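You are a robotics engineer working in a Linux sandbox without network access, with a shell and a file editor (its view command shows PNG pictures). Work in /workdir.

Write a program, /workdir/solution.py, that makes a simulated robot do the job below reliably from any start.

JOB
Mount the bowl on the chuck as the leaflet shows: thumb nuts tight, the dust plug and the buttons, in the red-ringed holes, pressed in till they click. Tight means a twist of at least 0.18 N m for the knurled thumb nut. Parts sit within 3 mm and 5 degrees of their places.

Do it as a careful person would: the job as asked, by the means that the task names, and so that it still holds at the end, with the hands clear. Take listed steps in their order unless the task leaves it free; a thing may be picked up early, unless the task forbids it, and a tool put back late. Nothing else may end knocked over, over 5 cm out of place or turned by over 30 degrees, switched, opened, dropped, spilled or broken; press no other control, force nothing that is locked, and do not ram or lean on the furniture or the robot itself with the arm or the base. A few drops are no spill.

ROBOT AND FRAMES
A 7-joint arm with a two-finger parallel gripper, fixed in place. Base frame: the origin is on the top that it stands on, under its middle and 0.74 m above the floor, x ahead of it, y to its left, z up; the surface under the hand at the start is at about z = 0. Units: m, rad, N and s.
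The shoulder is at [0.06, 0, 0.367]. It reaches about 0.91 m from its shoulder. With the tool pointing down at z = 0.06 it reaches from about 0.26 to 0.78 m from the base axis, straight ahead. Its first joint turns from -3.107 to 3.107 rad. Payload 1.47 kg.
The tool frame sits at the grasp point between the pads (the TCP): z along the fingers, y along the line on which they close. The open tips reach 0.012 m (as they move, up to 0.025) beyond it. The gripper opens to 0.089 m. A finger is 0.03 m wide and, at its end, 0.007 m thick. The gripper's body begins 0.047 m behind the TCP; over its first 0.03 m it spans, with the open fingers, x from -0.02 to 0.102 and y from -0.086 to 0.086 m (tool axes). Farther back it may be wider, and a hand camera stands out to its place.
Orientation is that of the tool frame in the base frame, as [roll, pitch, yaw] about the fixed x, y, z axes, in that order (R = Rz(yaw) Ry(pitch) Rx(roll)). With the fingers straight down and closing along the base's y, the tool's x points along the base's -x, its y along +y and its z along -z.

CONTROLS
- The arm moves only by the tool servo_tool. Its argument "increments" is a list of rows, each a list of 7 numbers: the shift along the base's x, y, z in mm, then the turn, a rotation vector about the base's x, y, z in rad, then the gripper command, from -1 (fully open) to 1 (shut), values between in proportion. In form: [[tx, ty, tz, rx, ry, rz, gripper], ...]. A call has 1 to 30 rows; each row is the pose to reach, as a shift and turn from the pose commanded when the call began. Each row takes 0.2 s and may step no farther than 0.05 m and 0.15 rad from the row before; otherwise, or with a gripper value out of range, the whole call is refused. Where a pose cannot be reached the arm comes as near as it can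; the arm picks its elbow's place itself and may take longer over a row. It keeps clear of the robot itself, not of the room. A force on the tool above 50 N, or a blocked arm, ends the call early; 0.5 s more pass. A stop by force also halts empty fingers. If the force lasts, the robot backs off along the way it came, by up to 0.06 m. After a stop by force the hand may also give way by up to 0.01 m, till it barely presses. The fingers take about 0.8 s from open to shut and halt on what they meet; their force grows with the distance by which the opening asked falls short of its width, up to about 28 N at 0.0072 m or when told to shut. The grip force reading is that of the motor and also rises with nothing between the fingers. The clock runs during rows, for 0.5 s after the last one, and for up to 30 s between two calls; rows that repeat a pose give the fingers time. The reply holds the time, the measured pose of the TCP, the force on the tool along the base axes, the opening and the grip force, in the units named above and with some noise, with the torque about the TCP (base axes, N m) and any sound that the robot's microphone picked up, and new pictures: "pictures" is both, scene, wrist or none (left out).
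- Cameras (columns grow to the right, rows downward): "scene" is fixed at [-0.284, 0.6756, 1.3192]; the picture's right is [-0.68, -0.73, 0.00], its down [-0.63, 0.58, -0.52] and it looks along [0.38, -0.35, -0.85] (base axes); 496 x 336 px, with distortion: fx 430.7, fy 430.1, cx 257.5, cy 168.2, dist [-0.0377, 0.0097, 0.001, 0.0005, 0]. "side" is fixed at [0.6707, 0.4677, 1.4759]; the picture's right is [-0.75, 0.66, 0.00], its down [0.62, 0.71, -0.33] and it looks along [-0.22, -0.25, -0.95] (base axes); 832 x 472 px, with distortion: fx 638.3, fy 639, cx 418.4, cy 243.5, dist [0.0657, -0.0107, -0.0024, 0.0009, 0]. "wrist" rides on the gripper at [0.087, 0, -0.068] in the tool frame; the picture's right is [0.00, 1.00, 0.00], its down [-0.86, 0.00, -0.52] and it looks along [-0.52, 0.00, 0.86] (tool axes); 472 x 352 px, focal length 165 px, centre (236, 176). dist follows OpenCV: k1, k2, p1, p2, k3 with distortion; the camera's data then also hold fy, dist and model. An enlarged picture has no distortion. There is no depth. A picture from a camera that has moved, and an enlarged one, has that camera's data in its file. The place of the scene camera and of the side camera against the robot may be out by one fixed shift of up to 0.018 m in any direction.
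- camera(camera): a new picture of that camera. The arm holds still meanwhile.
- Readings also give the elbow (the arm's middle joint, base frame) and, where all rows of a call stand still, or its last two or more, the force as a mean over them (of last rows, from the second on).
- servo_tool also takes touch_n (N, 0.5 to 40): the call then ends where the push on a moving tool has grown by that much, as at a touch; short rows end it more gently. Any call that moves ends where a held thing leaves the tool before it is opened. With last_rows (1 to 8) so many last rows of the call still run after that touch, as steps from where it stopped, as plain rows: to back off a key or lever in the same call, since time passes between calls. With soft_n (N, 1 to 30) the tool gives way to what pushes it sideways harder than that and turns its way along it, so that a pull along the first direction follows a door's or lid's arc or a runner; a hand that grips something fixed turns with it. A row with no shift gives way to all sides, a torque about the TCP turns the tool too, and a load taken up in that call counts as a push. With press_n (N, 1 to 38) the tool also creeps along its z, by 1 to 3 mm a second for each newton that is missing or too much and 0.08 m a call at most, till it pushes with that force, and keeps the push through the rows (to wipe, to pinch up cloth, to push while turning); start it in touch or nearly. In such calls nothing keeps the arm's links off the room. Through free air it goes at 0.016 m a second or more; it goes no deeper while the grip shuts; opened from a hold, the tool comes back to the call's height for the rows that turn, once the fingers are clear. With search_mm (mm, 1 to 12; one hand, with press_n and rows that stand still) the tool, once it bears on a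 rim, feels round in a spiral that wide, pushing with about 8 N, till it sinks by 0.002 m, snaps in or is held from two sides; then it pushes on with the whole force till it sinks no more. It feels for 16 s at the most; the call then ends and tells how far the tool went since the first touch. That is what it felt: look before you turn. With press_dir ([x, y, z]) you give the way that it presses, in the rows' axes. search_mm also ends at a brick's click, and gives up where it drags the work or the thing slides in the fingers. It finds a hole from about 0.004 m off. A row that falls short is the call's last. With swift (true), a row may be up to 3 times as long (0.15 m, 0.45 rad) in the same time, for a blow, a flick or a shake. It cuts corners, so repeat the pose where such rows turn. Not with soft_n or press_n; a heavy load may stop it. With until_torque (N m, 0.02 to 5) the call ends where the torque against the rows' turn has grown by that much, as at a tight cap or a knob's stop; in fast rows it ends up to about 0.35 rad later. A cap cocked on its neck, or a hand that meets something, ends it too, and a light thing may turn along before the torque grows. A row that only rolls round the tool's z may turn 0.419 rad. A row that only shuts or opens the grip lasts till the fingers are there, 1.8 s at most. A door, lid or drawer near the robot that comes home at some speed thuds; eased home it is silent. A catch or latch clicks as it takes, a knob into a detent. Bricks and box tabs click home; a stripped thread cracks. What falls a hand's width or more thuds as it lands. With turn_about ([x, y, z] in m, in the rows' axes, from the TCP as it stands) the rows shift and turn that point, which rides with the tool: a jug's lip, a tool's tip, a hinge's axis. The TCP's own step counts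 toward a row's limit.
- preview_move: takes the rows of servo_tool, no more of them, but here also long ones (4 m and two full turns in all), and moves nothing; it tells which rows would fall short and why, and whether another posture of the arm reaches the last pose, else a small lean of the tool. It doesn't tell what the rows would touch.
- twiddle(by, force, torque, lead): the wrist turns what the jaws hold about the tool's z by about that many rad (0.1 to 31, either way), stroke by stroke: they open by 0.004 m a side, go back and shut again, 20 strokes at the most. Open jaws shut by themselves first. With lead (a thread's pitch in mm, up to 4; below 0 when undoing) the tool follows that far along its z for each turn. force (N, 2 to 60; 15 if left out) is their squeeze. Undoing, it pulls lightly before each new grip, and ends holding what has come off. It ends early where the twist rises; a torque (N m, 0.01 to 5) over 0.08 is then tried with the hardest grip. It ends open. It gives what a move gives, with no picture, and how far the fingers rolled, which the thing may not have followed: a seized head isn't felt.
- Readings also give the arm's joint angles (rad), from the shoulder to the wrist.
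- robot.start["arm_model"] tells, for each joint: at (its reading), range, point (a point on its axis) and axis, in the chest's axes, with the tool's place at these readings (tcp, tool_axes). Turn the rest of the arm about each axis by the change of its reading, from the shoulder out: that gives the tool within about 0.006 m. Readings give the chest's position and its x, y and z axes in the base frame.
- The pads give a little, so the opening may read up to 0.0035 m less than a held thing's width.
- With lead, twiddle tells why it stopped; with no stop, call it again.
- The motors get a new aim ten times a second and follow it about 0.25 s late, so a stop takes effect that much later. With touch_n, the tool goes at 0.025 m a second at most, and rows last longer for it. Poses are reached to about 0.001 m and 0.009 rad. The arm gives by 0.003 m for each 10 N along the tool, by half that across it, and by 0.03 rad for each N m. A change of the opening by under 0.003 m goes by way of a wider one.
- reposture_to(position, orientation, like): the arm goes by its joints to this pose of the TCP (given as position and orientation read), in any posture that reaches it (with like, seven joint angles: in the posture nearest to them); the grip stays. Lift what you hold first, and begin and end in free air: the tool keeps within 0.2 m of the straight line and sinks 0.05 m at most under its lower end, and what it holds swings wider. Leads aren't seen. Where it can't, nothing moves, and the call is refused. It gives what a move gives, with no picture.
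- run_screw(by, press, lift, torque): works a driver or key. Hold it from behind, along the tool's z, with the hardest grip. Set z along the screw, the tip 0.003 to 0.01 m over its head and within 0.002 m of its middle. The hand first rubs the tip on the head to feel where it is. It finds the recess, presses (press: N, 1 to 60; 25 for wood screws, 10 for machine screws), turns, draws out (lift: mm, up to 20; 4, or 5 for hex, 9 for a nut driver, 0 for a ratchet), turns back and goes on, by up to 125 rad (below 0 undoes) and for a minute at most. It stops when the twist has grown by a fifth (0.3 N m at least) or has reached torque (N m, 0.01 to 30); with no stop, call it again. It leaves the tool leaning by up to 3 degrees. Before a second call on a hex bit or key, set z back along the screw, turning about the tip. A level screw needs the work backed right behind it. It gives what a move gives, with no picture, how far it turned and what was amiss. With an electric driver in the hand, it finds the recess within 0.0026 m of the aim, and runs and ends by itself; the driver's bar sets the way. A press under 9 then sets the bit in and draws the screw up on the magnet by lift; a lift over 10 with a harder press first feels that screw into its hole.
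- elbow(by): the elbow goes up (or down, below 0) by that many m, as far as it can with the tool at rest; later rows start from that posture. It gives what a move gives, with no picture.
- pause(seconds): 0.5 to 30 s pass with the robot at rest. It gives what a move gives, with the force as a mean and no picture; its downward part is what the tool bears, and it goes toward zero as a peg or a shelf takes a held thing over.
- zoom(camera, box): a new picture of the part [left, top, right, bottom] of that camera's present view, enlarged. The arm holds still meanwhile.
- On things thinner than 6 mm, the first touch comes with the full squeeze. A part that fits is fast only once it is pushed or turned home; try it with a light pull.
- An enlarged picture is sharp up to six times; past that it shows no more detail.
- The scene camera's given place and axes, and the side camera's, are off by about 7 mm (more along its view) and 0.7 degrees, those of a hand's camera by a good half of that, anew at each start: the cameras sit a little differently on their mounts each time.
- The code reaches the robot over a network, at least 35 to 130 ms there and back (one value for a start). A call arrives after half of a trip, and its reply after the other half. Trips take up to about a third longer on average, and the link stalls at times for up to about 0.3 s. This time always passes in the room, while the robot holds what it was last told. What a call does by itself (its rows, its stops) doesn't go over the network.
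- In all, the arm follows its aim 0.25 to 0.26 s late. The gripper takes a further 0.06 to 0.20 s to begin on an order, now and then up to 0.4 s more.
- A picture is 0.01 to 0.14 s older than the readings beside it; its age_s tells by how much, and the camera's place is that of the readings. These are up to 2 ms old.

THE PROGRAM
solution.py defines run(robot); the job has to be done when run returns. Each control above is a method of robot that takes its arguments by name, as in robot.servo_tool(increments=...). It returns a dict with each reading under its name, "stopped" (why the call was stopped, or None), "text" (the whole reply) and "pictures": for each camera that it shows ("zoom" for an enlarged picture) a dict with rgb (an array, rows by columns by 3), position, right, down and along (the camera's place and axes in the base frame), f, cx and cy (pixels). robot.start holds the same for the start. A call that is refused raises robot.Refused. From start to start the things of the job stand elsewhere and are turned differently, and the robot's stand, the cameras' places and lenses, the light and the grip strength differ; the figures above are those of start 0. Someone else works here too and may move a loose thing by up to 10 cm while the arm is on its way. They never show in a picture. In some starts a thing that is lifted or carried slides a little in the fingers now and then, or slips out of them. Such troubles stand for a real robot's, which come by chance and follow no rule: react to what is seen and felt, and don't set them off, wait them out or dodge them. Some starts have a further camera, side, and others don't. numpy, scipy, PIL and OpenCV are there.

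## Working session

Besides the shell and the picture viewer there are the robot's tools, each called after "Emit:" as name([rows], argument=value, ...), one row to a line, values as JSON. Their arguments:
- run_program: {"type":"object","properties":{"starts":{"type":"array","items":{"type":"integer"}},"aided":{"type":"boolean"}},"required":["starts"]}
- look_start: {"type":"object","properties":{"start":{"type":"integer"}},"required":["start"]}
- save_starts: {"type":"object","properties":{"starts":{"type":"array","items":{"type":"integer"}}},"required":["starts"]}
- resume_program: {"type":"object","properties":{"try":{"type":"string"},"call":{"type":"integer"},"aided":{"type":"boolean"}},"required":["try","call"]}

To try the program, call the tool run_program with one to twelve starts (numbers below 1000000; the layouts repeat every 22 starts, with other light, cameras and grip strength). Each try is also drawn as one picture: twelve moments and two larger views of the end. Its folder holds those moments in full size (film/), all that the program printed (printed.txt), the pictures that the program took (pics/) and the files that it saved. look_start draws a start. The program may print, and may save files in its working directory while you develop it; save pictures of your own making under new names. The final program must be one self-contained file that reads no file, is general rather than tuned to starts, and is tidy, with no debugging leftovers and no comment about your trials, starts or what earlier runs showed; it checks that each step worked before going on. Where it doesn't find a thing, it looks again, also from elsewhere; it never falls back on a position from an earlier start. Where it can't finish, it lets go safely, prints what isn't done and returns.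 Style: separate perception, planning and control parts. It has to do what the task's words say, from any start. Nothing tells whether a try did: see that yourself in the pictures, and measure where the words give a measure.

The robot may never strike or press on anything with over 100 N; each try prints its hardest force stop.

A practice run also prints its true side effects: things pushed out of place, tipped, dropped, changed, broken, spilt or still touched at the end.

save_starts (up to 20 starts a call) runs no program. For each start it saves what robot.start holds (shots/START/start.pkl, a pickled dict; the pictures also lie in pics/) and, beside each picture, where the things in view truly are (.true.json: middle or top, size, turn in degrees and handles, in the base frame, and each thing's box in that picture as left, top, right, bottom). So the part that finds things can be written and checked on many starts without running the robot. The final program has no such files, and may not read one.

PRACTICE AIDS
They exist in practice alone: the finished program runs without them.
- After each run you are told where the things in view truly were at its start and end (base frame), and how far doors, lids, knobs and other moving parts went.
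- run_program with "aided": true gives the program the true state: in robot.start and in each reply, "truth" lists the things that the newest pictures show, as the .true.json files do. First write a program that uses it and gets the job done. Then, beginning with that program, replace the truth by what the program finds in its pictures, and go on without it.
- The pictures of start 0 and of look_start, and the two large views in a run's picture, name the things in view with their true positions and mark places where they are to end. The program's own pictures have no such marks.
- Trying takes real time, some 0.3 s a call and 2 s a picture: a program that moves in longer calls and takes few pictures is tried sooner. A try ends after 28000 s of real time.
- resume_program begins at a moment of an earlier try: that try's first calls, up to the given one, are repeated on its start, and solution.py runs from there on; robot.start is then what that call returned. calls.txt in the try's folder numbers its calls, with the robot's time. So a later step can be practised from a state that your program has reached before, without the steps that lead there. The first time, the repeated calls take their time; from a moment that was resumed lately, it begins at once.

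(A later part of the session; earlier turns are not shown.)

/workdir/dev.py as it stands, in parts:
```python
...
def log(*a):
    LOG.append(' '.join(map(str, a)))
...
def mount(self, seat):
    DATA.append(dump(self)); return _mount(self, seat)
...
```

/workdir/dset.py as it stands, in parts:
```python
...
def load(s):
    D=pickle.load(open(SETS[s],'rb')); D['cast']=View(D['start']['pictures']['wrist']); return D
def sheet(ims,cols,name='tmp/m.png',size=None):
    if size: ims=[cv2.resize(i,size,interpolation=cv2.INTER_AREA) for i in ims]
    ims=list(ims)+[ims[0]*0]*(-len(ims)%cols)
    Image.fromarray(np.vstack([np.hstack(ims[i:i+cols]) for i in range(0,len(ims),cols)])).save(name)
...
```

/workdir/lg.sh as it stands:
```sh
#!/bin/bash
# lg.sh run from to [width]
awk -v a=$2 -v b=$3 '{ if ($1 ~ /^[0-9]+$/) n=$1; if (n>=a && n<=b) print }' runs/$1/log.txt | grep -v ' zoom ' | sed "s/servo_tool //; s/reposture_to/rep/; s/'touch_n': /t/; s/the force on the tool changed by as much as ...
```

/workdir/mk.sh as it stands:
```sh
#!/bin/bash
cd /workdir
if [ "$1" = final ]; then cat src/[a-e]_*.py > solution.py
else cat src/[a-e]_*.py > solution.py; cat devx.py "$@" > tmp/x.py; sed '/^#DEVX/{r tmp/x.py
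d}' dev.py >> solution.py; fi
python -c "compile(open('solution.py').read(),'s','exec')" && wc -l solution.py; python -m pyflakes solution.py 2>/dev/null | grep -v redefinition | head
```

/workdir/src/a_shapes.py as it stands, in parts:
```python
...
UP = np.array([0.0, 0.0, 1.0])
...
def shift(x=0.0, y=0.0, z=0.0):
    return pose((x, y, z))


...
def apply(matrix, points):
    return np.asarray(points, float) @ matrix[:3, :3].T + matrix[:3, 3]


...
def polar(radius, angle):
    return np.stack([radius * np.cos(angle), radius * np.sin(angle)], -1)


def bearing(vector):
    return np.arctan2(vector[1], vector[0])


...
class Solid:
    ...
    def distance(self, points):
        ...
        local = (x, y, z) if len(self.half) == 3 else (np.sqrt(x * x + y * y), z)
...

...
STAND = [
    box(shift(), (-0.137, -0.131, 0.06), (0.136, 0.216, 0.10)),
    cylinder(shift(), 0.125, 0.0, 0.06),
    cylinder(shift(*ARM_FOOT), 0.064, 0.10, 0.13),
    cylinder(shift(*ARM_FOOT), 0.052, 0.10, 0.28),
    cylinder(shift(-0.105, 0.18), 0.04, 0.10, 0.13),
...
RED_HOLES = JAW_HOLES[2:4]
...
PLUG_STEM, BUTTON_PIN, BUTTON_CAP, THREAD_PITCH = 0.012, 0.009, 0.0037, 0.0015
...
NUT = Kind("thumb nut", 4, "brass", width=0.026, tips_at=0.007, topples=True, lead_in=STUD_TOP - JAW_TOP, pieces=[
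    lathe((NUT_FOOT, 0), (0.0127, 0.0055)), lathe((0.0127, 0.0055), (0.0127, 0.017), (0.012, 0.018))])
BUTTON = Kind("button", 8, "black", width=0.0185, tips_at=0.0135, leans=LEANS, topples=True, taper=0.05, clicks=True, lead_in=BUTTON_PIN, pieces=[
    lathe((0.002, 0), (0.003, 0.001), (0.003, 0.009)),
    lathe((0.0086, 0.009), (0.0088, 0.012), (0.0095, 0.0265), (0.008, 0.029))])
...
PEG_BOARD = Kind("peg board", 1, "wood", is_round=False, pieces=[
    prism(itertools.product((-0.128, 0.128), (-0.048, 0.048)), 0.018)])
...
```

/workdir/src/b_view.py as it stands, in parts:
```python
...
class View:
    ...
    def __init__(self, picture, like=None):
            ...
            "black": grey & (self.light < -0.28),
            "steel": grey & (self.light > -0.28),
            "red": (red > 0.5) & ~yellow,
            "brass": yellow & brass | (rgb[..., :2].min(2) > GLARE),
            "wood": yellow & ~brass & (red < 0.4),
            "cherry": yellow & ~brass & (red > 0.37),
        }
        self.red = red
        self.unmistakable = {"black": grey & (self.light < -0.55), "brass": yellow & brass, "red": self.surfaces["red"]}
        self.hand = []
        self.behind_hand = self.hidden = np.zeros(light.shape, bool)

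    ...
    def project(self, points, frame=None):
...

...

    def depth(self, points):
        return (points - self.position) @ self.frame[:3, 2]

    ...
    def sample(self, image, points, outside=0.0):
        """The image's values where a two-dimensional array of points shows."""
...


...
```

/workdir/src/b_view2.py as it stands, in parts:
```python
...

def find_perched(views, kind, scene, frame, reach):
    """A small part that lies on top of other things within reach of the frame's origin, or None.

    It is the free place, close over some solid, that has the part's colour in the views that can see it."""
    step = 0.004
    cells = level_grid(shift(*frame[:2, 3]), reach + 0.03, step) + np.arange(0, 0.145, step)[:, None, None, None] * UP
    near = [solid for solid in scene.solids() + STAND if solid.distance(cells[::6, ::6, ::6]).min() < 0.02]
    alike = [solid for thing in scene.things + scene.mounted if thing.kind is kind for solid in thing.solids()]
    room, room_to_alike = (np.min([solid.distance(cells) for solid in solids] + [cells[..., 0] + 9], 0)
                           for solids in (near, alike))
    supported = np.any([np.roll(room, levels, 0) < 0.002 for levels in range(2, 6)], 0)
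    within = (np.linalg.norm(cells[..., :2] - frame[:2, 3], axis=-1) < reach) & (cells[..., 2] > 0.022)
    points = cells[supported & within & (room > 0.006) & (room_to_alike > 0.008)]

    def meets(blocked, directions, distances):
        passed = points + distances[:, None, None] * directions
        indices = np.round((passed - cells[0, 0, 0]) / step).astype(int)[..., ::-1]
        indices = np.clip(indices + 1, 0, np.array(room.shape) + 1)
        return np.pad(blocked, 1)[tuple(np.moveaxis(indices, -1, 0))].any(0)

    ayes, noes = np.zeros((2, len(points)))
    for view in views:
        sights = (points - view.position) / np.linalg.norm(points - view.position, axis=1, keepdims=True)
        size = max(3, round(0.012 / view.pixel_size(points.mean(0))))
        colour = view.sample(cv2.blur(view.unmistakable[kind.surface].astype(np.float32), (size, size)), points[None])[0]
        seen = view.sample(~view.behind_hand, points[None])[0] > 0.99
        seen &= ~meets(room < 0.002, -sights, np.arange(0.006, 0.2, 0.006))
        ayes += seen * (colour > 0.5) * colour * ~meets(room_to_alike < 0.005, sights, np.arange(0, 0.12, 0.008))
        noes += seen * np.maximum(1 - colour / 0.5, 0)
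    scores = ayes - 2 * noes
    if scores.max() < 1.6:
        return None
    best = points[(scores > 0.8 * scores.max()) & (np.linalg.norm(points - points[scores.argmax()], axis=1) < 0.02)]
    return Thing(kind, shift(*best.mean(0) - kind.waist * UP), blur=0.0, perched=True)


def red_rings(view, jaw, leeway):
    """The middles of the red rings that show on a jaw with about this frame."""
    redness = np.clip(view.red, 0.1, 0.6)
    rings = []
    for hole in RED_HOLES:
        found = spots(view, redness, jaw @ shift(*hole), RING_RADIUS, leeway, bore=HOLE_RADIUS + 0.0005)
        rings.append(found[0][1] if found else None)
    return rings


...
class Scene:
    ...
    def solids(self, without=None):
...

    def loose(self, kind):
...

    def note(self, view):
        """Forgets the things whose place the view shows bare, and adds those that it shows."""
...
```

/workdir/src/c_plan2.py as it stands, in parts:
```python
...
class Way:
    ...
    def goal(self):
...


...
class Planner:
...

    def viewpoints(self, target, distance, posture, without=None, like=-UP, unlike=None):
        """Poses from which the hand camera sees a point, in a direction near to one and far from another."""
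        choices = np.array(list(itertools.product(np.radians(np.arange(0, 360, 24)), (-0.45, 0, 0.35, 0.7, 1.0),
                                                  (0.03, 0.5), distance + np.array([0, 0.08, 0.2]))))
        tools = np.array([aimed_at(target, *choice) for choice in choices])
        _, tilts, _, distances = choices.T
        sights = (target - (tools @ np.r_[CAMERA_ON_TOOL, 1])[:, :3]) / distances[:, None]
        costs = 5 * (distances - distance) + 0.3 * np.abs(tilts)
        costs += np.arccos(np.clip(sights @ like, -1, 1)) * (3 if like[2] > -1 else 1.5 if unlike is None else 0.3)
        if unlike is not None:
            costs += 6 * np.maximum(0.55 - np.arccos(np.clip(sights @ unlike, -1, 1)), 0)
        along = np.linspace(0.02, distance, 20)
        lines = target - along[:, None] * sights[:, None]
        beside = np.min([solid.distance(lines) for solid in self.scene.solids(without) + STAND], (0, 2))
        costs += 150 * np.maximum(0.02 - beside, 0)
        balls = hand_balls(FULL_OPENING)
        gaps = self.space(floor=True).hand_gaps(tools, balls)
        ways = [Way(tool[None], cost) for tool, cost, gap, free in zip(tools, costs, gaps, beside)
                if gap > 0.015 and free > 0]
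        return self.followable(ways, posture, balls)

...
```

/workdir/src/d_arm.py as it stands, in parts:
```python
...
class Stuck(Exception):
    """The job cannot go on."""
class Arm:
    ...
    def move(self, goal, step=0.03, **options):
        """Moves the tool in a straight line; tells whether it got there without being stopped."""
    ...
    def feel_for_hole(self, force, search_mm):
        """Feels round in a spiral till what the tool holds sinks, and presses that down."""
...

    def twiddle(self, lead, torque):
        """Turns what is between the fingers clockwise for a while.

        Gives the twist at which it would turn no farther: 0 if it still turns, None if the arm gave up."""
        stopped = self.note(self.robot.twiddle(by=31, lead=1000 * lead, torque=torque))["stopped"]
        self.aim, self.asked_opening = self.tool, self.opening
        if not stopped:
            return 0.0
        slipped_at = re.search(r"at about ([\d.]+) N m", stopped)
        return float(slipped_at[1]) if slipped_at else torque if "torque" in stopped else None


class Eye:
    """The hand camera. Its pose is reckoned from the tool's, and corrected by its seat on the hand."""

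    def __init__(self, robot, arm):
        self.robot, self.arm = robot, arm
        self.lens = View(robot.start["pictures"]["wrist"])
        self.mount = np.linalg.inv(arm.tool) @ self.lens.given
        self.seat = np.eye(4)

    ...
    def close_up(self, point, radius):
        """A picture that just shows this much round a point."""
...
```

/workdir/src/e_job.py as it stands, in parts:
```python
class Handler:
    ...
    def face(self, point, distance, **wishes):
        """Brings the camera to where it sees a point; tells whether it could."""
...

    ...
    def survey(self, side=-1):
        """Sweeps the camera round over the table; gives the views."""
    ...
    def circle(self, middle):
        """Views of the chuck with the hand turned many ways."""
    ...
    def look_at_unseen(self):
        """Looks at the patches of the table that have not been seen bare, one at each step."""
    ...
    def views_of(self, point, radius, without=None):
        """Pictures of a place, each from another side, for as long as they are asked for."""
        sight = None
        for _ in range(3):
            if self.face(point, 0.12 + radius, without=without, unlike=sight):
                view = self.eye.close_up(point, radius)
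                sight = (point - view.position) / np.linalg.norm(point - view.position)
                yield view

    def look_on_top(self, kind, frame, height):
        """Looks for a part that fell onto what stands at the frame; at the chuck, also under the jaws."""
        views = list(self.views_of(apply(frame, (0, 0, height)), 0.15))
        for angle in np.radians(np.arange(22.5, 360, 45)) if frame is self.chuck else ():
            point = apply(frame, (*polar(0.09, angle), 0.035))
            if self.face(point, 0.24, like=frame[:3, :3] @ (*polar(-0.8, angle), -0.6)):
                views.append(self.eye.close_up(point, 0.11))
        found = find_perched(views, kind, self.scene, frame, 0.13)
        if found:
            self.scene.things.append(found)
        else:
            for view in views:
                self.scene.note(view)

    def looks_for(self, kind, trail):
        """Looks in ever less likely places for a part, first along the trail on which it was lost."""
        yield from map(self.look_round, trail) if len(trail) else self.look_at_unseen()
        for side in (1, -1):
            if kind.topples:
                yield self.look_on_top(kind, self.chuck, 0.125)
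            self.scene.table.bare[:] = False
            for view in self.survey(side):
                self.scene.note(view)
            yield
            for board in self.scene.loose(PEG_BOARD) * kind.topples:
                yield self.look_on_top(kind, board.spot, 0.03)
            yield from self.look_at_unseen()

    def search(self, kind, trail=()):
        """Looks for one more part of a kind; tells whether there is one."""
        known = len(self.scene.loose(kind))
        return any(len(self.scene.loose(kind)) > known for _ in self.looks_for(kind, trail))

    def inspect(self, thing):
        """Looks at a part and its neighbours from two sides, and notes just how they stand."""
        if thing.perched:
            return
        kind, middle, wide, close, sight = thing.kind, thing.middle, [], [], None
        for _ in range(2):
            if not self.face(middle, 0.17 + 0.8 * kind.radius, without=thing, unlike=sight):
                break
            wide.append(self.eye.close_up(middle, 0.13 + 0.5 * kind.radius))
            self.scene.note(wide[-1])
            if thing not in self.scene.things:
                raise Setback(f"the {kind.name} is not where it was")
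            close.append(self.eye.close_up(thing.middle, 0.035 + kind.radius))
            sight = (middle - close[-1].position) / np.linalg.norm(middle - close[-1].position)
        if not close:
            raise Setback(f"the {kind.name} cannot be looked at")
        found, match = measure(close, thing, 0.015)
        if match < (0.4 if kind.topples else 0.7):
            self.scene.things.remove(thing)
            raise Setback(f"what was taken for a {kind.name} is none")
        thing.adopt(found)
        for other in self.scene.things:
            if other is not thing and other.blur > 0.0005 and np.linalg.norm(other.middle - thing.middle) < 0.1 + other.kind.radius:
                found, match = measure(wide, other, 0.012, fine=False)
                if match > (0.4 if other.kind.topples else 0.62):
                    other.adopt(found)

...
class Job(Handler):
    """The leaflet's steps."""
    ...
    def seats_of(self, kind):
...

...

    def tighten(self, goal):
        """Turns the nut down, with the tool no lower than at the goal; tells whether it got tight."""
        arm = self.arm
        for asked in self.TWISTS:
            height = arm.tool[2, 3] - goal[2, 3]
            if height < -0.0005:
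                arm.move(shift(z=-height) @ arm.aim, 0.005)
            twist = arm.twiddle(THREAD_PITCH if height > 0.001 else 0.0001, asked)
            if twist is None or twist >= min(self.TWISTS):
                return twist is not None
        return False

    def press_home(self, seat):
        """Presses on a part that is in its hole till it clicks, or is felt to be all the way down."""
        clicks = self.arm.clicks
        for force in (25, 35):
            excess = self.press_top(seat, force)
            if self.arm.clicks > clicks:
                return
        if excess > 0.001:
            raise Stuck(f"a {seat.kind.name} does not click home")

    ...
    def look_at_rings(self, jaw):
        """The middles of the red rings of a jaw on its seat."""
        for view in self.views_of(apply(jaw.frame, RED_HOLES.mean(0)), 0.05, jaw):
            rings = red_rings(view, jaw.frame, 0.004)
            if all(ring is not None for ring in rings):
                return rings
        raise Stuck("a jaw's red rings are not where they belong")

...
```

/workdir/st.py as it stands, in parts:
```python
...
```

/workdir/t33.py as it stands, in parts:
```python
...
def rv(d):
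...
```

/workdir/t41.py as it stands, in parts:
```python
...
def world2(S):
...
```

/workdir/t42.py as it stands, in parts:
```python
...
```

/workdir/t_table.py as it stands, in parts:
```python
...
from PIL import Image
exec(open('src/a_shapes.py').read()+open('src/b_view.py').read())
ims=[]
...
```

```bash
cd /workdir && python - <<'EOF'
p='src/b_view2.py'; s=open(p).read()
old=s[s.index("    near = [solid for solid in scene.solids() + STAND"):s.index("    within = (np.linalg")]
new='''    alike = [thing for thing in scene.things + scene.mounted if thing.kind is kind]

    def room_to(solids):
        near = [solid for solid in solids if solid.distance(cells[::6, ::6, ::6]).min() < 0.02]
        return np.min([solid.distance(cells) for solid in near] + [np.ones(cells.shape[:-1])], 0)

    room, room_to_alike = room_to(scene.solids()), room_to(solid for thing in alike for solid in thing.solids())
    supported = np.any([np.roll(room, levels, 0) < 0.002 for levels in range(2, 6)], 0)
    room = np.minimum(room, room_to(STAND))
'''
s=s.replace(old,new); open(p,'w').write(s)

p='src/d_arm.py'; s=open(p).read()
old=s[s.index("        Gives the twist at which it would turn no farther"):s.index("class Eye:")]
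new='''        Gives the number of turns, and the twist at which it would turn no farther:
        0 if it still turns, None if the arm gave up."""
        reply = self.note(self.robot.twiddle(by=31, lead=1000 * lead, torque=torque))
        self.aim, self.asked_opening = self.tool, self.opening
        turns, stopped = reply.get("fingers rolled", 0) / (2 * np.pi), reply["stopped"]
        if not stopped:
            return turns, 0.0
        slipped_at = re.search(r"at about ([\\d.]+) N m", stopped)
        return turns, float(slipped_at[1]) if slipped_at else torque if "torque" in stopped else None


'''
s=s.replace(old,new); open(p,'w').write(s)

p='src/e_job.py'; s=open(p).read()
old=s[s.index("    def tighten(self, goal):"):s.index("    def press_home(")]
new='''    def tighten(self, goal):
        """Turns the nut down, and follows it with the tool as far as the goal; tells whether it got tight."""
        arm, height = self.arm, self.arm.tool[2, 3] - goal[2, 3]
        for asked in self.TWISTS:
            turns, twist = arm.twiddle(THREAD_PITCH if height > 0.001 else 0.0001, asked)
            if twist is None or twist >= min(self.TWISTS):
                return twist is not None
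            height = max(height - turns * THREAD_PITCH, 0)
            lag = arm.tool[2, 3] - goal[2, 3] - height
            if abs(lag) > 0.001:
                arm.move(shift(z=-lag) @ arm.aim, 0.005, touch_n=4)
        return False

'''
s=s.replace(old,new)
old=s[s.index("        for view in self.views_of(apply(jaw.frame, RED_HOLES.mean(0)), 0.05, jaw):"):s.index('        raise Stuck("a jaw\'s red rings')]
new='''        rings = [None] * len(RED_HOLES)
        for view in self.views_of(apply(jaw.frame, RED_HOLES.mean(0)), 0.07, jaw):
            rings = [new if known is None else known for known, new in zip(rings, red_rings(view, jaw.frame, 0.004))]
            if all(ring is not None for ring in rings):
                return rings
'''
s=s.replace(old,new)
old=s[s.index("        sight = None\n        for _ in range(3):"):s.index("    def look_on_top")]
new='''        sights = []
        for _ in range(3):
            if self.face(point, 0.12 + radius, without=without, unlike=sights):
                view = self.eye.close_up(point, radius)
                sights.append(view.sight(point))
                yield view

'''
s=s.replace(old,new)
s=s.replace("kind, middle, wide, close, sight = thing.kind, thing.middle, [], [], None","kind, middle, wide, close = thing.kind, thing.middle, [], []")
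s=s.replace("without=thing, unlike=sight):","without=thing, unlike=[view.sight(middle) for view in close]):")
s=s.replace("            sight = (middle - close[-1].position) / np.linalg.norm(middle - close[-1].position)\n","")
open(p,'w').write(s)

p='src/b_view.py'; s=open(p).read()
s=s.replace('''    def depth(self, points):
''','''    def sight(self, points):
        """The directions in which the camera sees the points."""
        return (points - self.position) / np.linalg.norm(points - self.position, axis=-1, keepdims=True)

    def depth(self, points):
''')
open(p,'w').write(s)
p='src/b_view2.py'; s=open(p).read()
s=s.replace("        sights = (points - view.position) / np.linalg.norm(points - view.position, axis=1, keepdims=True)\n","        sights = view.sight(points)\n")
open(p,'w').write(s)
p='src/c_plan2.py'; s=open(p).read()
s=s.replace("like=-UP, unlike=None):","like=-UP, unlike=()):").replace("near to one and far from another.","near to one and far from others.")
s=s.replace("(3 if like[2] > -1 else 1.5 if unlike is None else 0.3)","(3 if like[2] > -1 else 0.3 if unlike else 1.5)")
s=s.replace("""        if unlike is not None:
            costs += 6 * np.maximum(0.55 - np.arccos(np.clip(sights @ unlike, -1, 1)), 0)
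""","""        for other in unlike:
            costs += 6 * np.maximum(0.55 - np.arccos(np.clip(sights @ other, -1, 1)), 0)
""")
open(p,'w').write(s)
EOF
./mk.sh; cat > t46.py <<'EOF'
from t41 import *
import inspect
src=open('src/b_view2.py').read(); a=src.index('def find_perched'); b=src.index('def red_rings')
exec(src[a:b].replace("    if scores.max() < 1.6:","    k=scores.argmax(); print('   best',np.round(apply(np.linalg.inv(frame),points[k]),3),'ayes %.1f noes %.1f'%(ayes[k],noes[k]),end=' '); k=ayes.argmax(); print('| most',np.round(apply(np.linalg.inv(frame),points[k]),3),'ayes %.1f noes %.1f'%(ayes[k],noes[k]))\n    if scores.max() < 1.6:"))
for run,kind in (('035_start13',BUTTON),('035_start3',BUTTON),('035_start9',NUT),('035_start15',NUT),('035_start33',BUTTON),('035_start36',BUTTON)):
    for S in rings(run):
        sc,pl,seats,C=world2(S); V=[rv(r) for r in S['recs']]; print(run,S['call'],end='')
        if len(V)>3: find_perched(V,kind,sc,C,.13)
        else: find_perched(V,kind,sc,sc.loose(PEG_BOARD)[0].spot,.13)
S=rings('035_start13')[0]; P=apply(S['chuck'],(-.07,-.069,.033)); ims=[]
for r in S['recs']:
    v=rv(r); im=v.rgb.copy(); cv2.circle(im,tuple(v.project(P).astype(int)),22,(0,255,0),1); ims.append(im)
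sheet(ims,4,size=(378,282))
EOF
python t46.py
```

```text
2212 solution.py
035_start13 766   best [-0.072 -0.072  0.036] ayes 1.8 noes 0.4 | most [ 0.028 -0.04   0.096] ayes 2.6 noes 3.6
035_start13 801   best [0.109 0.041 0.024] ayes 0.0 noes 0.0 | most [-0.127  0.024  0.024] ayes 0.0 noes 3.0
035_start13 837   best [-0.072 -0.068  0.036] ayes 2.3 noes 0.0 | most [ 0.028 -0.04   0.096] ayes 2.6 noes 3.5
035_start3 564   best [ 0.084 -0.052  0.036] ayes 3.7 noes 0.0 | most [ 0.084 -0.052  0.036] ayes 3.7 noes 0.0
035_start9 374   best [-0.06   0.064  0.024] ayes 5.3 noes 0.0 | most [-0.06   0.064  0.024] ayes 5.3 noes 0.0
035_start15 443   best [0.088 0.04  0.028] ayes 4.9 noes 0.0 | most [0.088 0.04  0.028] ayes 4.9 noes 0.0
035_start33 565   best [-0.02  -0.105  0.024] ayes 0.0 noes 0.0 | most [ 0.065 -0.071  0.112] ayes 1.4 noes 4.0
035_start36 664   best [ 0.004 -0.084  0.024] ayes 0.0 noes 0.0 | most [ 0.036 -0.072  0.108] ayes 1.4 noes 6.0
```

View /workdir/tmp/m.png

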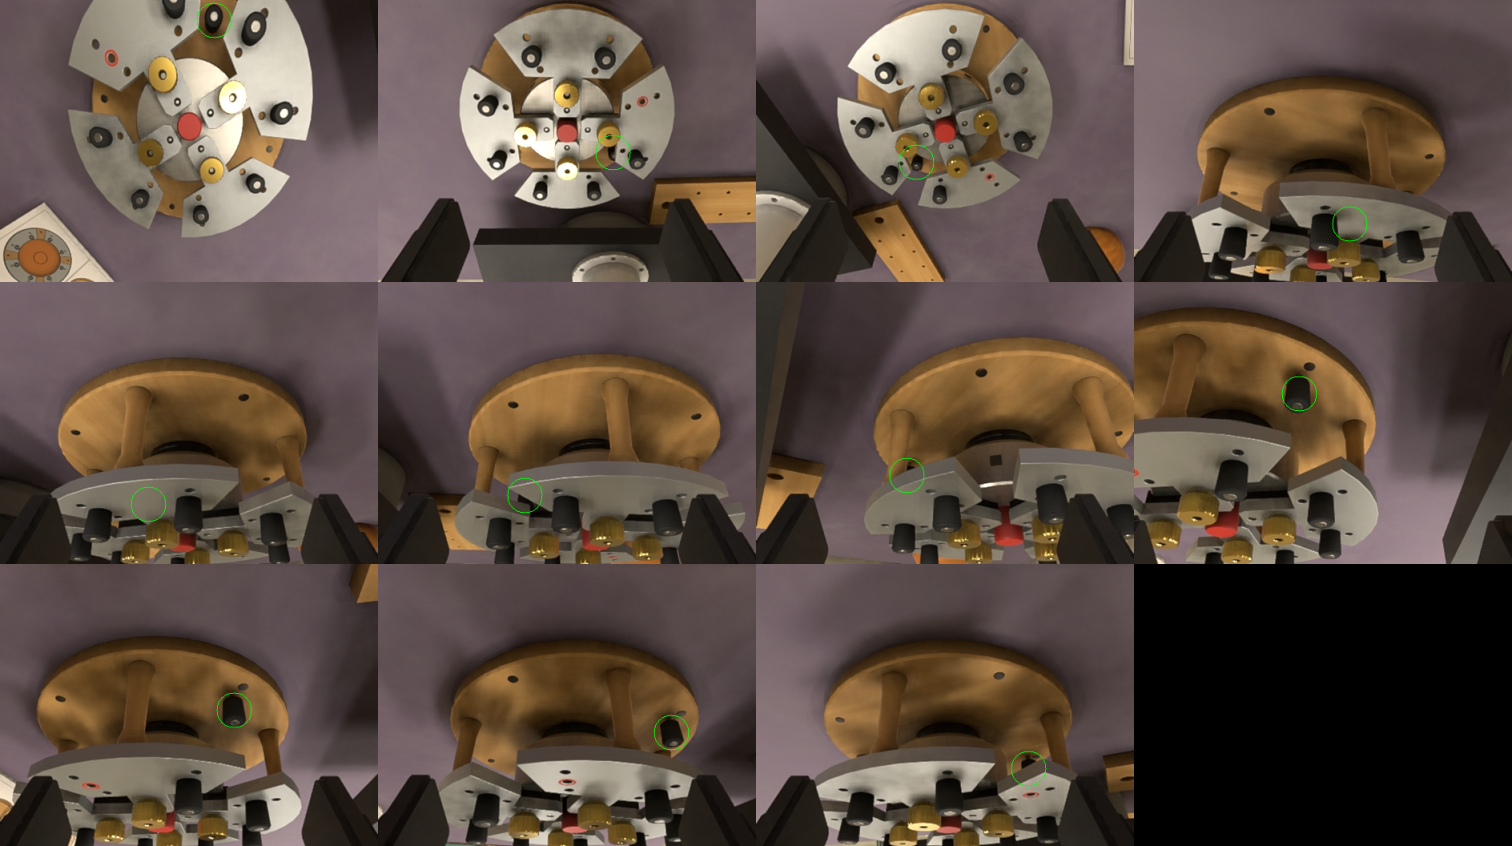

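```bash
cd /workdir && sed -i 's/self.unmistakable = {"black": grey & (self.light < -0.55), "brass": yellow & brass, "red": self.surfaces\["red"\]}/self.unmistakable = {"black": self.light < np.where(grey, -0.55, -1.1), "brass": yellow \& brass,\n                             "red": self.surfaces["red"]}/' src/b_view.py && python t46.py && python t42.py 032_start3 032_start9 032_start13 032_start15 | grep "  button" | cut -c1-80
```

```text
035_start13 766   best [-0.068 -0.068  0.032] ayes 4.4 noes 0.0 | most [-0.068 -0.068  0.032] ayes 4.4 noes 0.0
035_start13 801   best [0.096 0.001 0.024] ayes 2.3 noes 0.0 | most [0.096 0.001 0.024] ayes 2.3 noes 0.0
035_start13 837   best [-0.068 -0.068  0.032] ayes 3.6 noes 0.0 | most [ 0.032 -0.04   0.096] ayes 4.1 noes 3.0
035_start3 564   best [ 0.084 -0.048  0.028] ayes 4.4 noes 0.0 | most [ 0.084 -0.048  0.028] ayes 4.4 noes 0.0
035_start9 374   best [-0.06   0.064  0.024] ayes 5.3 noes 0.0 | most [-0.06   0.064  0.024] ayes 5.3 noes 0.0
035_start15 443   best [0.088 0.04  0.028] ayes 4.9 noes 0.0 | most [0.088 0.04  0.028] ayes 4.9 noes 0.0
035_start33 565   best [-0.02  -0.122  0.108] ayes 3.5 noes 0.0 | most [-0.02  -0.122  0.108] ayes 3.5 noes 0.0
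035_start36 664   best [0.024 0.06  0.036] ayes 0.6 noes 0.0 | most [-0.036  0.036  0.096] ayes 2.7 noes 3.0
     button [0.036, -0.033, 0.092] err [ 1. -4. -3.] 0.8s NO WAY
     button [-0.021, -0.1, 0.11] err [-29. -13.   3.] 1.1s cost 2.0 tilt -0.50 h
     button [-0.021, -0.1, 0.11] err [-28. -13.   3.] 0.9s cost 2.0 tilt -0.50 h
     button [0.018, 0.097, 0.11] err [ 1.  1. -3.] 0.8s cost 1.3 tilt 0.00 head 
     button [-0.115, -0.055, 0.114] err [1000. 1000. 1000.] 1.0s cost 1.3 tilt -
     button [-0.068, 0.08, 0.03] err [-2.  1. -1.] 1.1s cost 3.9 tilt 1.15 head 
     button [-0.116, -0.052, 0.114] err [-135.   14.    7.] 1.1s cost 1.3 tilt -
     button [0.105, -0.005, 0.109] err [ 1. -3.  2.] 1.1s cost 1.8 tilt 0.00 hea
     button [-0.052, 0.095, 0.107] err [-34.  12.  92.] 0.9s cost 1.9 tilt 0.00 
     button [-0.028, -0.069, 0.109] err [ 2. -7.  2.] 0.9s cost 2.6 tilt -0.70 h
     button [0.105, -0.004, 0.109] err [ 1. -4.  2.] 1.1s cost 1.7 tilt 0.00 hea
     button [0.096, 0.023, 0.109] err [29.  5.  2.] 1.1s cost 1.5 tilt 0.00 head
     button [-0.052, 0.096, 0.107] err [-34.  12.  92.] 0.9s cost 1.9 tilt 0.00 
```

```bash
cd /workdir && sed -i 's/"black": self.light < np.where(grey, -0.55, -1.1)/"black": self.light < np.where(grey, -0.55, -1.1)/' src/b_view.py && python - <<'EOF'
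p='/workdir/src/b_view2.py'; s=open(p).read()
s=s.replace("seen = view.sample(~view.behind_hand, points[None])[0] > 0.99","seen = view.sample(~(view.hidden if kind is BUTTON else view.behind_hand), points[None])[0] > 0.99")
s=s.replace("(room > 0.006)","(room > 0.007)")
open(p,'w').write(s)
EOF
python t46.py && python t42.py 032_start3 032_start9 032_start13 032_start15 | grep "  button" | cut -c1-60; grep -n "PEG_BOARD" src/*.py | cut -c1-140
```

```text
035_start13 766   best [-0.068 -0.068  0.032] ayes 4.4 noes 0.0 | most [-0.068 -0.068  0.032] ayes 4.4 noes 0.0
035_start13 801   best [0.092 0.001 0.032] ayes 2.2 noes 0.0 | most [0.092 0.001 0.032] ayes 2.2 noes 0.0
035_start13 837   best [-0.068 -0.068  0.032] ayes 3.6 noes 0.0 | most [ 0.032 -0.04   0.096] ayes 4.1 noes 3.0
035_start3 564   best [ 0.084 -0.048  0.028] ayes 4.4 noes 0.0 | most [ 0.084 -0.048  0.028] ayes 4.4 noes 0.0
035_start9 374   best [-0.06   0.064  0.024] ayes 5.3 noes 0.0 | most [-0.06   0.064  0.024] ayes 5.3 noes 0.0
035_start15 443   best [0.088 0.04  0.028] ayes 4.9 noes 0.0 | most [0.088 0.04  0.028] ayes 4.9 noes 0.0
035_start33 565   best [ 0.054 -0.037  0.036] ayes 1.8 noes 0.0 | most [ 0.054 -0.037  0.036] ayes 1.8 noes 0.0
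035_start36 664   best [0.028 0.06  0.036] ayes 0.6 noes 0.0 | most [-0.036  0.036  0.096] ayes 2.7 noes 3.0
     button [0.035, -0.033, 0.092] err [ 1. -4. -3.] 0.9s NO
     button [-0.021, -0.099, 0.112] err [-28. -13.   5.] 1.1
     button [-0.021, -0.099, 0.112] err [-27. -13.   5.] 0.8
     button [0.017, 0.097, 0.112] err [ 1.  2. -1.] 0.8s cos
     button [-0.067, 0.079, 0.031] err [-1.  0. -0.] 1.0s co
     button [0.105, -0.005, 0.11] err [ 1. -3.  3.] 0.9s cos
     button [-0.052, 0.093, 0.11] err [-36.  12.  95.] 1.0s 
     button [-0.027, -0.068, 0.111] err [ 3. -8.  4.] 1.0s c
     button [0.105, -0.004, 0.111] err [ 2. -3.  4.] 1.1s co
     button [0.096, 0.023, 0.112] err [29.  6.  5.] 1.1s cos
     button [-0.051, 0.094, 0.11] err [-35.  11.  95.] 1.1s 
src/a_shapes.py:276:PEG_BOARD = Kind("peg board", 1, "wood", is_round=False, pieces=[
src/a_shapes.py:279:KINDS = (*PARTS, PEG_BOARD)
src/e_job.py:167:            for board in self.scene.loose(PEG_BOARD) * kind.topples:
src/e_job.py:316:                for other in self.scene.things if other is not thing and other.kind is not PEG_BOARD}
```

```bash
cd /workdir && python - <<'EOF'
p='/workdir/src/b_view2.py'; s=open(p).read()
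s=s.replace("if scores.max() < 1.6:","if scores.max() < 2.4:")
open(p,'w').write(s)
p='/workdir/src/e_job.py'; s=open(p).read()
old=s[s.index("        for side in (1, -1):\n            if kind.topples:"):s.index("    def search(self, kind")]
new='''        for side in (1, -1):
            self.scene.table.bare[:] = False
            for view in self.survey(side):
                self.scene.note(view)
            yield
            yield from self.look_at_unseen()
            if kind.topples:
                yield self.look_on_top(kind, self.chuck, 0.125)
                yield from (self.look_on_top(kind, board.spot, 0.03) for board in self.scene.loose(PEG_BOARD))

'''
s=s.replace(old,new); open(p,'w').write(s)
EOF
cat > t47.py <<'EOF'
from st import *
for run in sys.argv[1:]:
    D=pickle.load(open(f'runs/{run}/data.pkl','rb')); S=[d for d in D if d['tag']=='state'][-1]; C=S['chuck']; seen={}
    for d in D:
        if d['tag'] in('seat','rings'):
            for t in d['truth'] or []:
                c=apply(np.linalg.inv(C),t['centre'])
                if np.hypot(*c[:2])<.11 and c[2]>.08: seen[(t['name'].split()[-1],round(np.degrees(bearing(c))/22.5) if np.hypot(*c[:2])>.02 else 0)]=(t['tilt'],c,d['call'])
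    out=[]
    for (n,k),(tilt,c,call) in seen.items():
        r={'jaw':.069,'nut':.046,'button':.0895}.get(n,0); e=np.linalg.norm(c[:2]-polar(r,np.radians(22.5*k)))
        if tilt>1 or e>.0015: out.append('%s%d tilt %s off %.1f z %.1f @%d'%(n,k,tilt,e*1e3,c[2]*1e3,call))
    print(run,len(seen),out)
EOF
python t47.py $(ls runs | grep 035_)
```

```text
035_start13 16 ['button-1 tilt 2 off 1.8 z 104.0 @918', 'button7 tilt 2 off 1.1 z 104.0 @918', 'button-3 tilt 4 off 0.9 z 104.0 @918']
035_start15 16 ['button-1 tilt 3 off 0.5 z 104.0 @737', 'button1 tilt 0 off 1.7 z 104.0 @737']
035_start22 16 ['button-1 tilt 0 off 1.6 z 104.0 @714', 'button3 tilt 2 off 0.8 z 104.0 @714', 'button-5 tilt 4 off 1.6 z 104.0 @714', 'button-3 tilt 2 off 1.7 z 104.0 @714']
035_start23 9 []
035_start24 16 ['button-1 tilt 2 off 0.8 z 104.0 @685', 'button1 tilt 2 off 0.7 z 104.0 @685', 'button5 tilt 2 off 1.0 z 104.0 @685', 'button7 tilt 2 off 0.3 z 104.0 @685', 'button-7 tilt 2 off 0.8 z 104.0 @685', 'button-3 tilt 3 off 1.2 z 104.0 @685']
035_start28 16 ['button5 tilt 4 off 0.8 z 104.0 @724']
035_start3 18 ['button-1 tilt 7 off 2.7 z 105.0 @633', 'button1 tilt 3 off 1.1 z 104.0 @633', 'button3 tilt 2 off 1.5 z 104.0 @432']
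035_start33 16 ['button1 tilt 2 off 1.1 z 104.0 @786', 'button-5 tilt 0 off 2.3 z 104.0 @786', 'button-3 tilt 2 off 2.1 z 104.0 @786']
035_start34 16 ['button-5 tilt 0 off 1.9 z 104.0 @693', 'button-3 tilt 1 off 1.8 z 104.0 @693']
035_start36 16 ['button-3 tilt 4 off 1.5 z 104.0 @765']
035_start38 9 []
035_start9 16 ['button-5 tilt 1 off 1.9 z 104.0 @729']
```

```bash
cd /workdir && cat > t48.py <<'EOF'
from st import *
import re
rows=[]
for run in sys.argv[1:]:
    D=pickle.load(open(f'runs/{run}/data.pkl','rb')); L=open(f'runs/{run}/log.txt').read().split('== ')
    fits=[l for l in L if l.startswith('fit button')]
    truths=[(d['call'],t) for d in D if d['tag'] in('seat','rings') for t in d['truth'] or [] if 'button' in t['name']]
    for f in fits:
        p=np.array([float(x) for x in re.search(r'\[(.*?)\]',f)[1].split()])
        T=[(c,t['tilt'],np.round(1e3*(np.array(t['centre'][:2])-p),1)) for c,t in truths if np.linalg.norm(np.array(t['centre'][:2])-p)<.006 and t['centre'][2]>.09]
        m=re.search(r'insert button (\w+) calls (\d+) off \[(.*?)\]',f)
        if not m or not T: continue
        ls=f.split('\n'); cl=[i for i,l in enumerate(ls) if 'heard' in l]
        how=('search' if 'search_mm' in ls[cl[0]] else re.search(r"'touch_n': (\d+)|$",ls[cl[0]])[1]) if cl else None
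        rows.append((T[-1][1],'%s@%s lean %s calls %s off %s click %s tilts %s'%(run[9:],T[0][0],re.search(r'tilt (\S+)',f)[1],m[2],m[3],how,[t[1] for t in T][:1]+[T[-1][1]])+' d %s'%T[-1][2]))
import collections
print(len(rows),collections.Counter(r[0] for r in rows))
for r in sorted(rows,key=lambda r:-r[0])[:22]: print(r[1])
for key in ('click search','click 3','click 18','click 25','click None'): print(key,sorted(collections.Counter(r[0] for r in rows if key+' ' in r[1]).items()))
EOF
python t48.py $(ls runs | grep "035_\|032_\|027_")
```

```text
133 Counter({1: 47, 0: 38, 2: 32, 3: 8, 4: 5, 6: 2, 7: 1})
3@377 lean -0.00 calls 3 off -0.9  3.6  0.  click search tilts [7, 7] d [1.1 1.7]
2@531 lean 0.00 calls 3 off -1.6  1.8  0.4 click search tilts [6, 6] d [-0.9  1.1]
12@565 lean 0.00 calls 3 off -3.8  0.5  0.2 click search tilts [8, 6] d [ 0.4 -0.2]
12@470 lean -0.35 calls 3 off 1.  1.1 0.1 click search tilts [4, 4] d [0.  0.1]
13@882 lean -0.00 calls 3 off -0.8  0.8  0.4 click search tilts [4, 4] d [-0.1 -0.1]
22@662 lean -0.35 calls 3 off  1.   0.5 -0.7 click search tilts [4, 4] d [0.5 0.3]
28@590 lean 0.00 calls 3 off -0.4  2.   0.  click search tilts [4, 4] d [-0.2  1. ]
36@712 lean 0.50 calls 3 off 1.4 0.2 0.4 click search tilts [4, 4] d [1.1 0.1]
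0@532 lean -0.20 calls 3 off 0.1 0.3 0.5 click search tilts [3, 3] d [-0.4 -0.1]
2@507 lean 0.00 calls 3 off  0.1 -0.3  0.1 click search tilts [3, 3] d [ 0.6 -0.8]
15@338 lean -0.20 calls 3 off  1.2 -0.1 -0.2 click search tilts [3, 3] d [ 0.6 -0.2]
15@365 lean -0.20 calls 3 off  1.2 -0.7 -2.8 click 18 tilts [3, 3] d [0.4 0.9]
3@277 lean -0.00 calls 3 off  0.1 -0.4 -1.3 click search tilts [3, 3] d [-0.6  0.5]
15@528 lean -0.20 calls 3 off 1.1 0.2 0.  click search tilts [3, 3] d [ 0.8 -0.2]
24@662 lean -0.00 calls 3 off -0.2 -0.8  0.4 click search tilts [3, 3] d [ 0.1 -0.1]
3@406 lean -0.35 calls 3 off -1.6 -1.3 -0.1 click search tilts [4, 3] d [0.3 0.2]
0@412 lean -0.00 calls 3 off -0.6  1.   0.3 click search tilts [2, 2] d [-1.3  0.1]
0@508 lean -0.35 calls 3 off -0.8 -1.8 -0.5 click search tilts [2, 2] d [ 0.1 -0.8]
1@366 lean -0.35 calls 3 off  0.4 -0.3 -0.  click search tilts [2, 2] d [-0.1 -0.2]
1@412 lean 0.20 calls 3 off -0.9 -0.3  0.2 click search tilts [2, 2] d [-0.3 -0.3]
10@718 lean 0.00 calls 3 off -1.6  0.2 -0.1 click search tilts [2, 2] d [-0.7  0.5]
2@579 lean 0.00 calls 3 off -0.5  0.9  0.  click search tilts [2, 2] d [0. 1.]
click search [(0, 37), (1, 45), (2, 28), (3, 7), (4, 5), (6, 2), (7, 1)]
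click 3 []
click 18 [(0, 1), (1, 2), (2, 4), (3, 1)]
click 25 []
click None []
```

```bash
cd /workdir && cat > t49.py <<'EOF'
import re,sys,numpy as np
np.set_printoptions(precision=1,suppress=True,linewidth=200)
for kind in ('button','dust plug'):
  R=[]
  for run in sys.argv[1:]:
    for f in open(f'runs/{run}/log.txt').read().split('== '):
        if not f.startswith('fit '+kind): continue
        g=re.search(r'goal \[(.*?)\]',f)
        if not g: continue
        g=np.array([float(x) for x in g[1].split()]); ls=[l for l in f.split('\n') if 'servo_tool' in l]
        k=[i for i,l in enumerate(ls) if "'touch_n': 3}" in l]
        if not k or len(ls)<k[0]+2: continue
        P=lambda l:1e3*(np.array(eval(re.search(r'-> (\[.*?\])',l)[1]))-g); T=lambda l:float(l.split()[1][:-1])
        a,b=ls[k[0]],ls[k[0]+1]; R.append((*P(a),*P(b),T(b)-T(a),'search' in b))
  R=np.array(R); print(kind,len(R),'searched',R[:,7].sum()); print(' left at first touch',np.histogram(R[:,2],np.arange(0,14))[0])
  for lo,hi in ((0,6),(6,7),(7,8),(8,9),(9,14)):
    m=(R[:,2]>lo)&(R[:,2]<=hi)
    if m.any(): print(' ',lo,hi,m.sum(),'xy err at touch %.1f'%np.hypot(R[m,0],R[m,1]).mean(),'moved in search %.1f'%np.hypot(*(R[m,3:5]-R[m,:2]).T).mean(),'time %.1f'%R[m,6].mean())
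EOF
python t49.py $(ls runs | grep "035_"); grep -n "== fit button" runs/035_start3/log.txt | head -1; ./lg.sh 035_start3 366 376 330 | tail -9
```

```text
button 80 searched 79.0
 left at first touch [ 0  0  0  1  0  2 34 12 28  3  0  0  0]
  0 6 3 xy err at touch 0.3 moved in search 0.5 time 5.7
  6 7 34 xy err at touch 0.5 moved in search 0.7 time 5.3
  7 8 12 xy err at touch 0.5 moved in search 1.0 time 5.0
  8 9 28 xy err at touch 0.4 moved in search 0.5 time 4.3
  9 14 3 xy err at touch 0.5 moved in search 0.8 time 3.3
dust plug 12 searched 4.0
 left at first touch [3 2 0 0 0 2 1 0 3 1 0 0 0]
  0 6 7 xy err at touch 0.5 moved in search 0.7 time 2.4
  6 7 1 xy err at touch 1.3 moved in search 1.1 time 4.0
  8 9 3 xy err at touch 0.3 moved in search 0.6 time 2.0
  9 14 1 xy err at touch 0.6 moved in search 0.5 time 3.0
465:== fit button upright [0.4129 0.0363]
== fit button upright [0.4129 0.0363]
370 1159s rep [ 0.1  -0.12  0.    2.64 -0.    0.62 -1.73] -> [0.4122,0.0368,0.1852] F [-0.5,0.5,0.0] w 18.6 g28  
   way: ends seated cost 1.5 tilt -0.00 open 16 goal [0.4133 0.0361 0.1281]
372 1162s (8,[0.0,0.0,-39.5],1.0,{t4}) -> [0.4133,0.0358,0.1448] F [-1.1,0.1,-0.2] w 18.6 g28  
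373 1165s (22,[0.0,0.0,-21.0],1.0,{t3}) -> [0.4133,0.0363,0.1349] F [-0.2,-0.3,-0.3] w 18.6 g28 row 13: the force on the tool changed by as much as was asked; t 
374 1171s (5,[0.0,0.0,0.0],1.0,{'press_n': 12,'search_mm': 4}) -> [0.4124,0.0397,0.1281] F [-1.64,-1.03,7.0] w 18.6 g28 row 5: it sank and bears again,or is held from two sides; the c {'the tool went since the first touch': [-0.0013,0.0033,-0.0045],'heard': 'snap'}
   insert button True calls 3 off [-0.9  3.6  0. ]
375 1172s (1,[0.0,0.0,0.0],0.22) -> [0.4123,0.0397,0.1281] F [-0.01,-0.07,0.03] w 33.8 g0  
376 1174s (6,[0.0,0.0,45.0],0.22) -> [0.4113,0.0403,0.1732] F [-0.2,0.4,0.3] w 33.8 g0  
```

```bash
cd /workdir && grep -n "== mount" runs/035_start3/log.txt | sed -n 10,11p; python - <<'EOF'
import pickle
print([(d['call'],len(d['mounted'])) for d in pickle.load(open('/workdir/runs/035_start3/data.pkl','rb')) if d['tag']=='state'])
EOF
cat state.py; cat tmp/e1.py | head -20
```

```text
446:== mount button
475:== mount button
[(90, 0), (114, 1), (142, 2), (169, 3), (195, 4), (223, 5), (252, 6), (282, 7), (312, 8), (354, 9), (377, 10), (406, 11), (432, 12), (457, 13), (484, 14), (511, 15), (536, 16), (606, 17)]
"""state.py run call -> tmp/state.py holding the last dumped state at or before the call"""
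import sys,pickle,zlib,base64
D=[d for d in pickle.load(open(f'runs/{sys.argv[1]}/data.pkl','rb')) if d['tag']=='state']
print([ (d['call'],len(d['mounted'])) for d in D])
d=[d for d in D if d['call']<=int(sys.argv[2])][-1]; print('using',d['call'])
open('tmp/state.py','w').write("import zlib, base64\nSTATE = pickle.loads(zlib.decompress(base64.b64decode('%s')))\n"%base64.b64encode(zlib.compress(pickle.dumps(d))).decode())
def main(job):
    arm=job.arm; arm.asked_opening=arm.opening
    arm.rise_to(0.2); job.scene.mounted=job.seats[:6]
    p=np.array([0.135,0.193,0.098]); sight=None
    for k in range(2):
        if job.face(p,0.14,None,sight):
            v=job.eye.close_up(p,0.03); sight=(p-v.position)/np.linalg.norm(p-v.position); print(sight)
            im=v.rgb.copy()
            for q in apply(job.seats[3].frame,np.c_[JAW_PLATE-(JAW_AT,0),np.full(len(JAW_PLATE),.01)]):
                cv2.circle(im,tuple(map(int,v.project(q))),2,(0,255,0),-1)
            for y in np.arange(.15,.217,.006): cv2.circle(im,tuple(map(int,v.project((.136,y,.1)))),2,(255,255,0),-1)
            cv2.imwrite('corner%d.png'%k,im[...,::-1])
    print([s.spot[:2,3] for s in job.seats[1:5]])
```

```bash
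cd /workdir && python state.py 035_start3 354 | tail -1 && cat > tmp/e2.py <<'EOF'

OFFS = [(0, 0), (.0008, 0), (0, .0008), (.0016, 0), (0, .0016), (-.0025, 0), (0, -.0025)]
def tilt_now(job, p):
    job.eye.close_up(p, .04)
    T = [t for t in CUR['truth'] if 'button' in t['name'] and np.linalg.norm(np.array(t['centre'][:2]) - p[:2]) < .008]
    return 'tilt %s d %s' % (T[0]['tilt'], np.round(1e3 * (np.array(T[0]['centre']) - p), 1)) if T else '?'
def insert(self, kind, goal):
    arm = self.arm; off = OFFS.pop(0); p = (goal @ np.linalg.inv(self.hold.tool) @ shift(z=.0145))[:3, 3]; c0 = arm.clicks
    aim = shift(*(goal[:3, :2] @ off)[:2]) @ goal
    def show(tag): print('  ', tag, np.round(1e3 * goal[:3, :3].T @ (arm.tool - goal)[:3, 3] * (1, 1, -1), 1), 'click' * (arm.clicks - c0), tilt_now(self, p))
    print('button off', off, 'lean %.2f' % np.arccos(min(1, -goal[2, 2])))
    arm.move(shift(z=.012) @ aim, .005, touch_n=4); show('above')
    err = (arm.tool - aim)[:3, 3] * (1, 1, 0); aim = shift(*-err) @ aim; arm.move(shift(z=.0115) @ aim); show('trimmed')
    for f in (3, 8, 14, 20):
        keep = shift(z=arm.aim[2, 3] - aim[2, 3]) @ aim; arm.aim = arm.aim
        arm.move(shift(z=aim[2, 3] - .008 - arm.aim[2, 3]) @ arm.aim, .001, touch_n=f); show('push %d' % f)
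        if arm.clicks > c0: return True
    arm.move(shift(z=.002) @ arm.aim, .001); arm.feel_for_hole(3, 4); show('search 3')
    if arm.clicks > c0: return True
    arm.move(shift(z=arm.tool[2, 3] - goal[2, 3]) @ goal, .001); show('centred')
    arm.move(shift(z=-.008) @ goal, .001, touch_n=18); show('push')
    return True
Job.insert = insert
def main(job):
    for seat in job.seats_of(BUTTON)[:7]:
        job.mount(seat); print('   after', tilt_now(job, seat.middle))
EOF
./mk.sh tmp/state.py tmp/e2.py
```

```text
using 354
2240 solution.py
```

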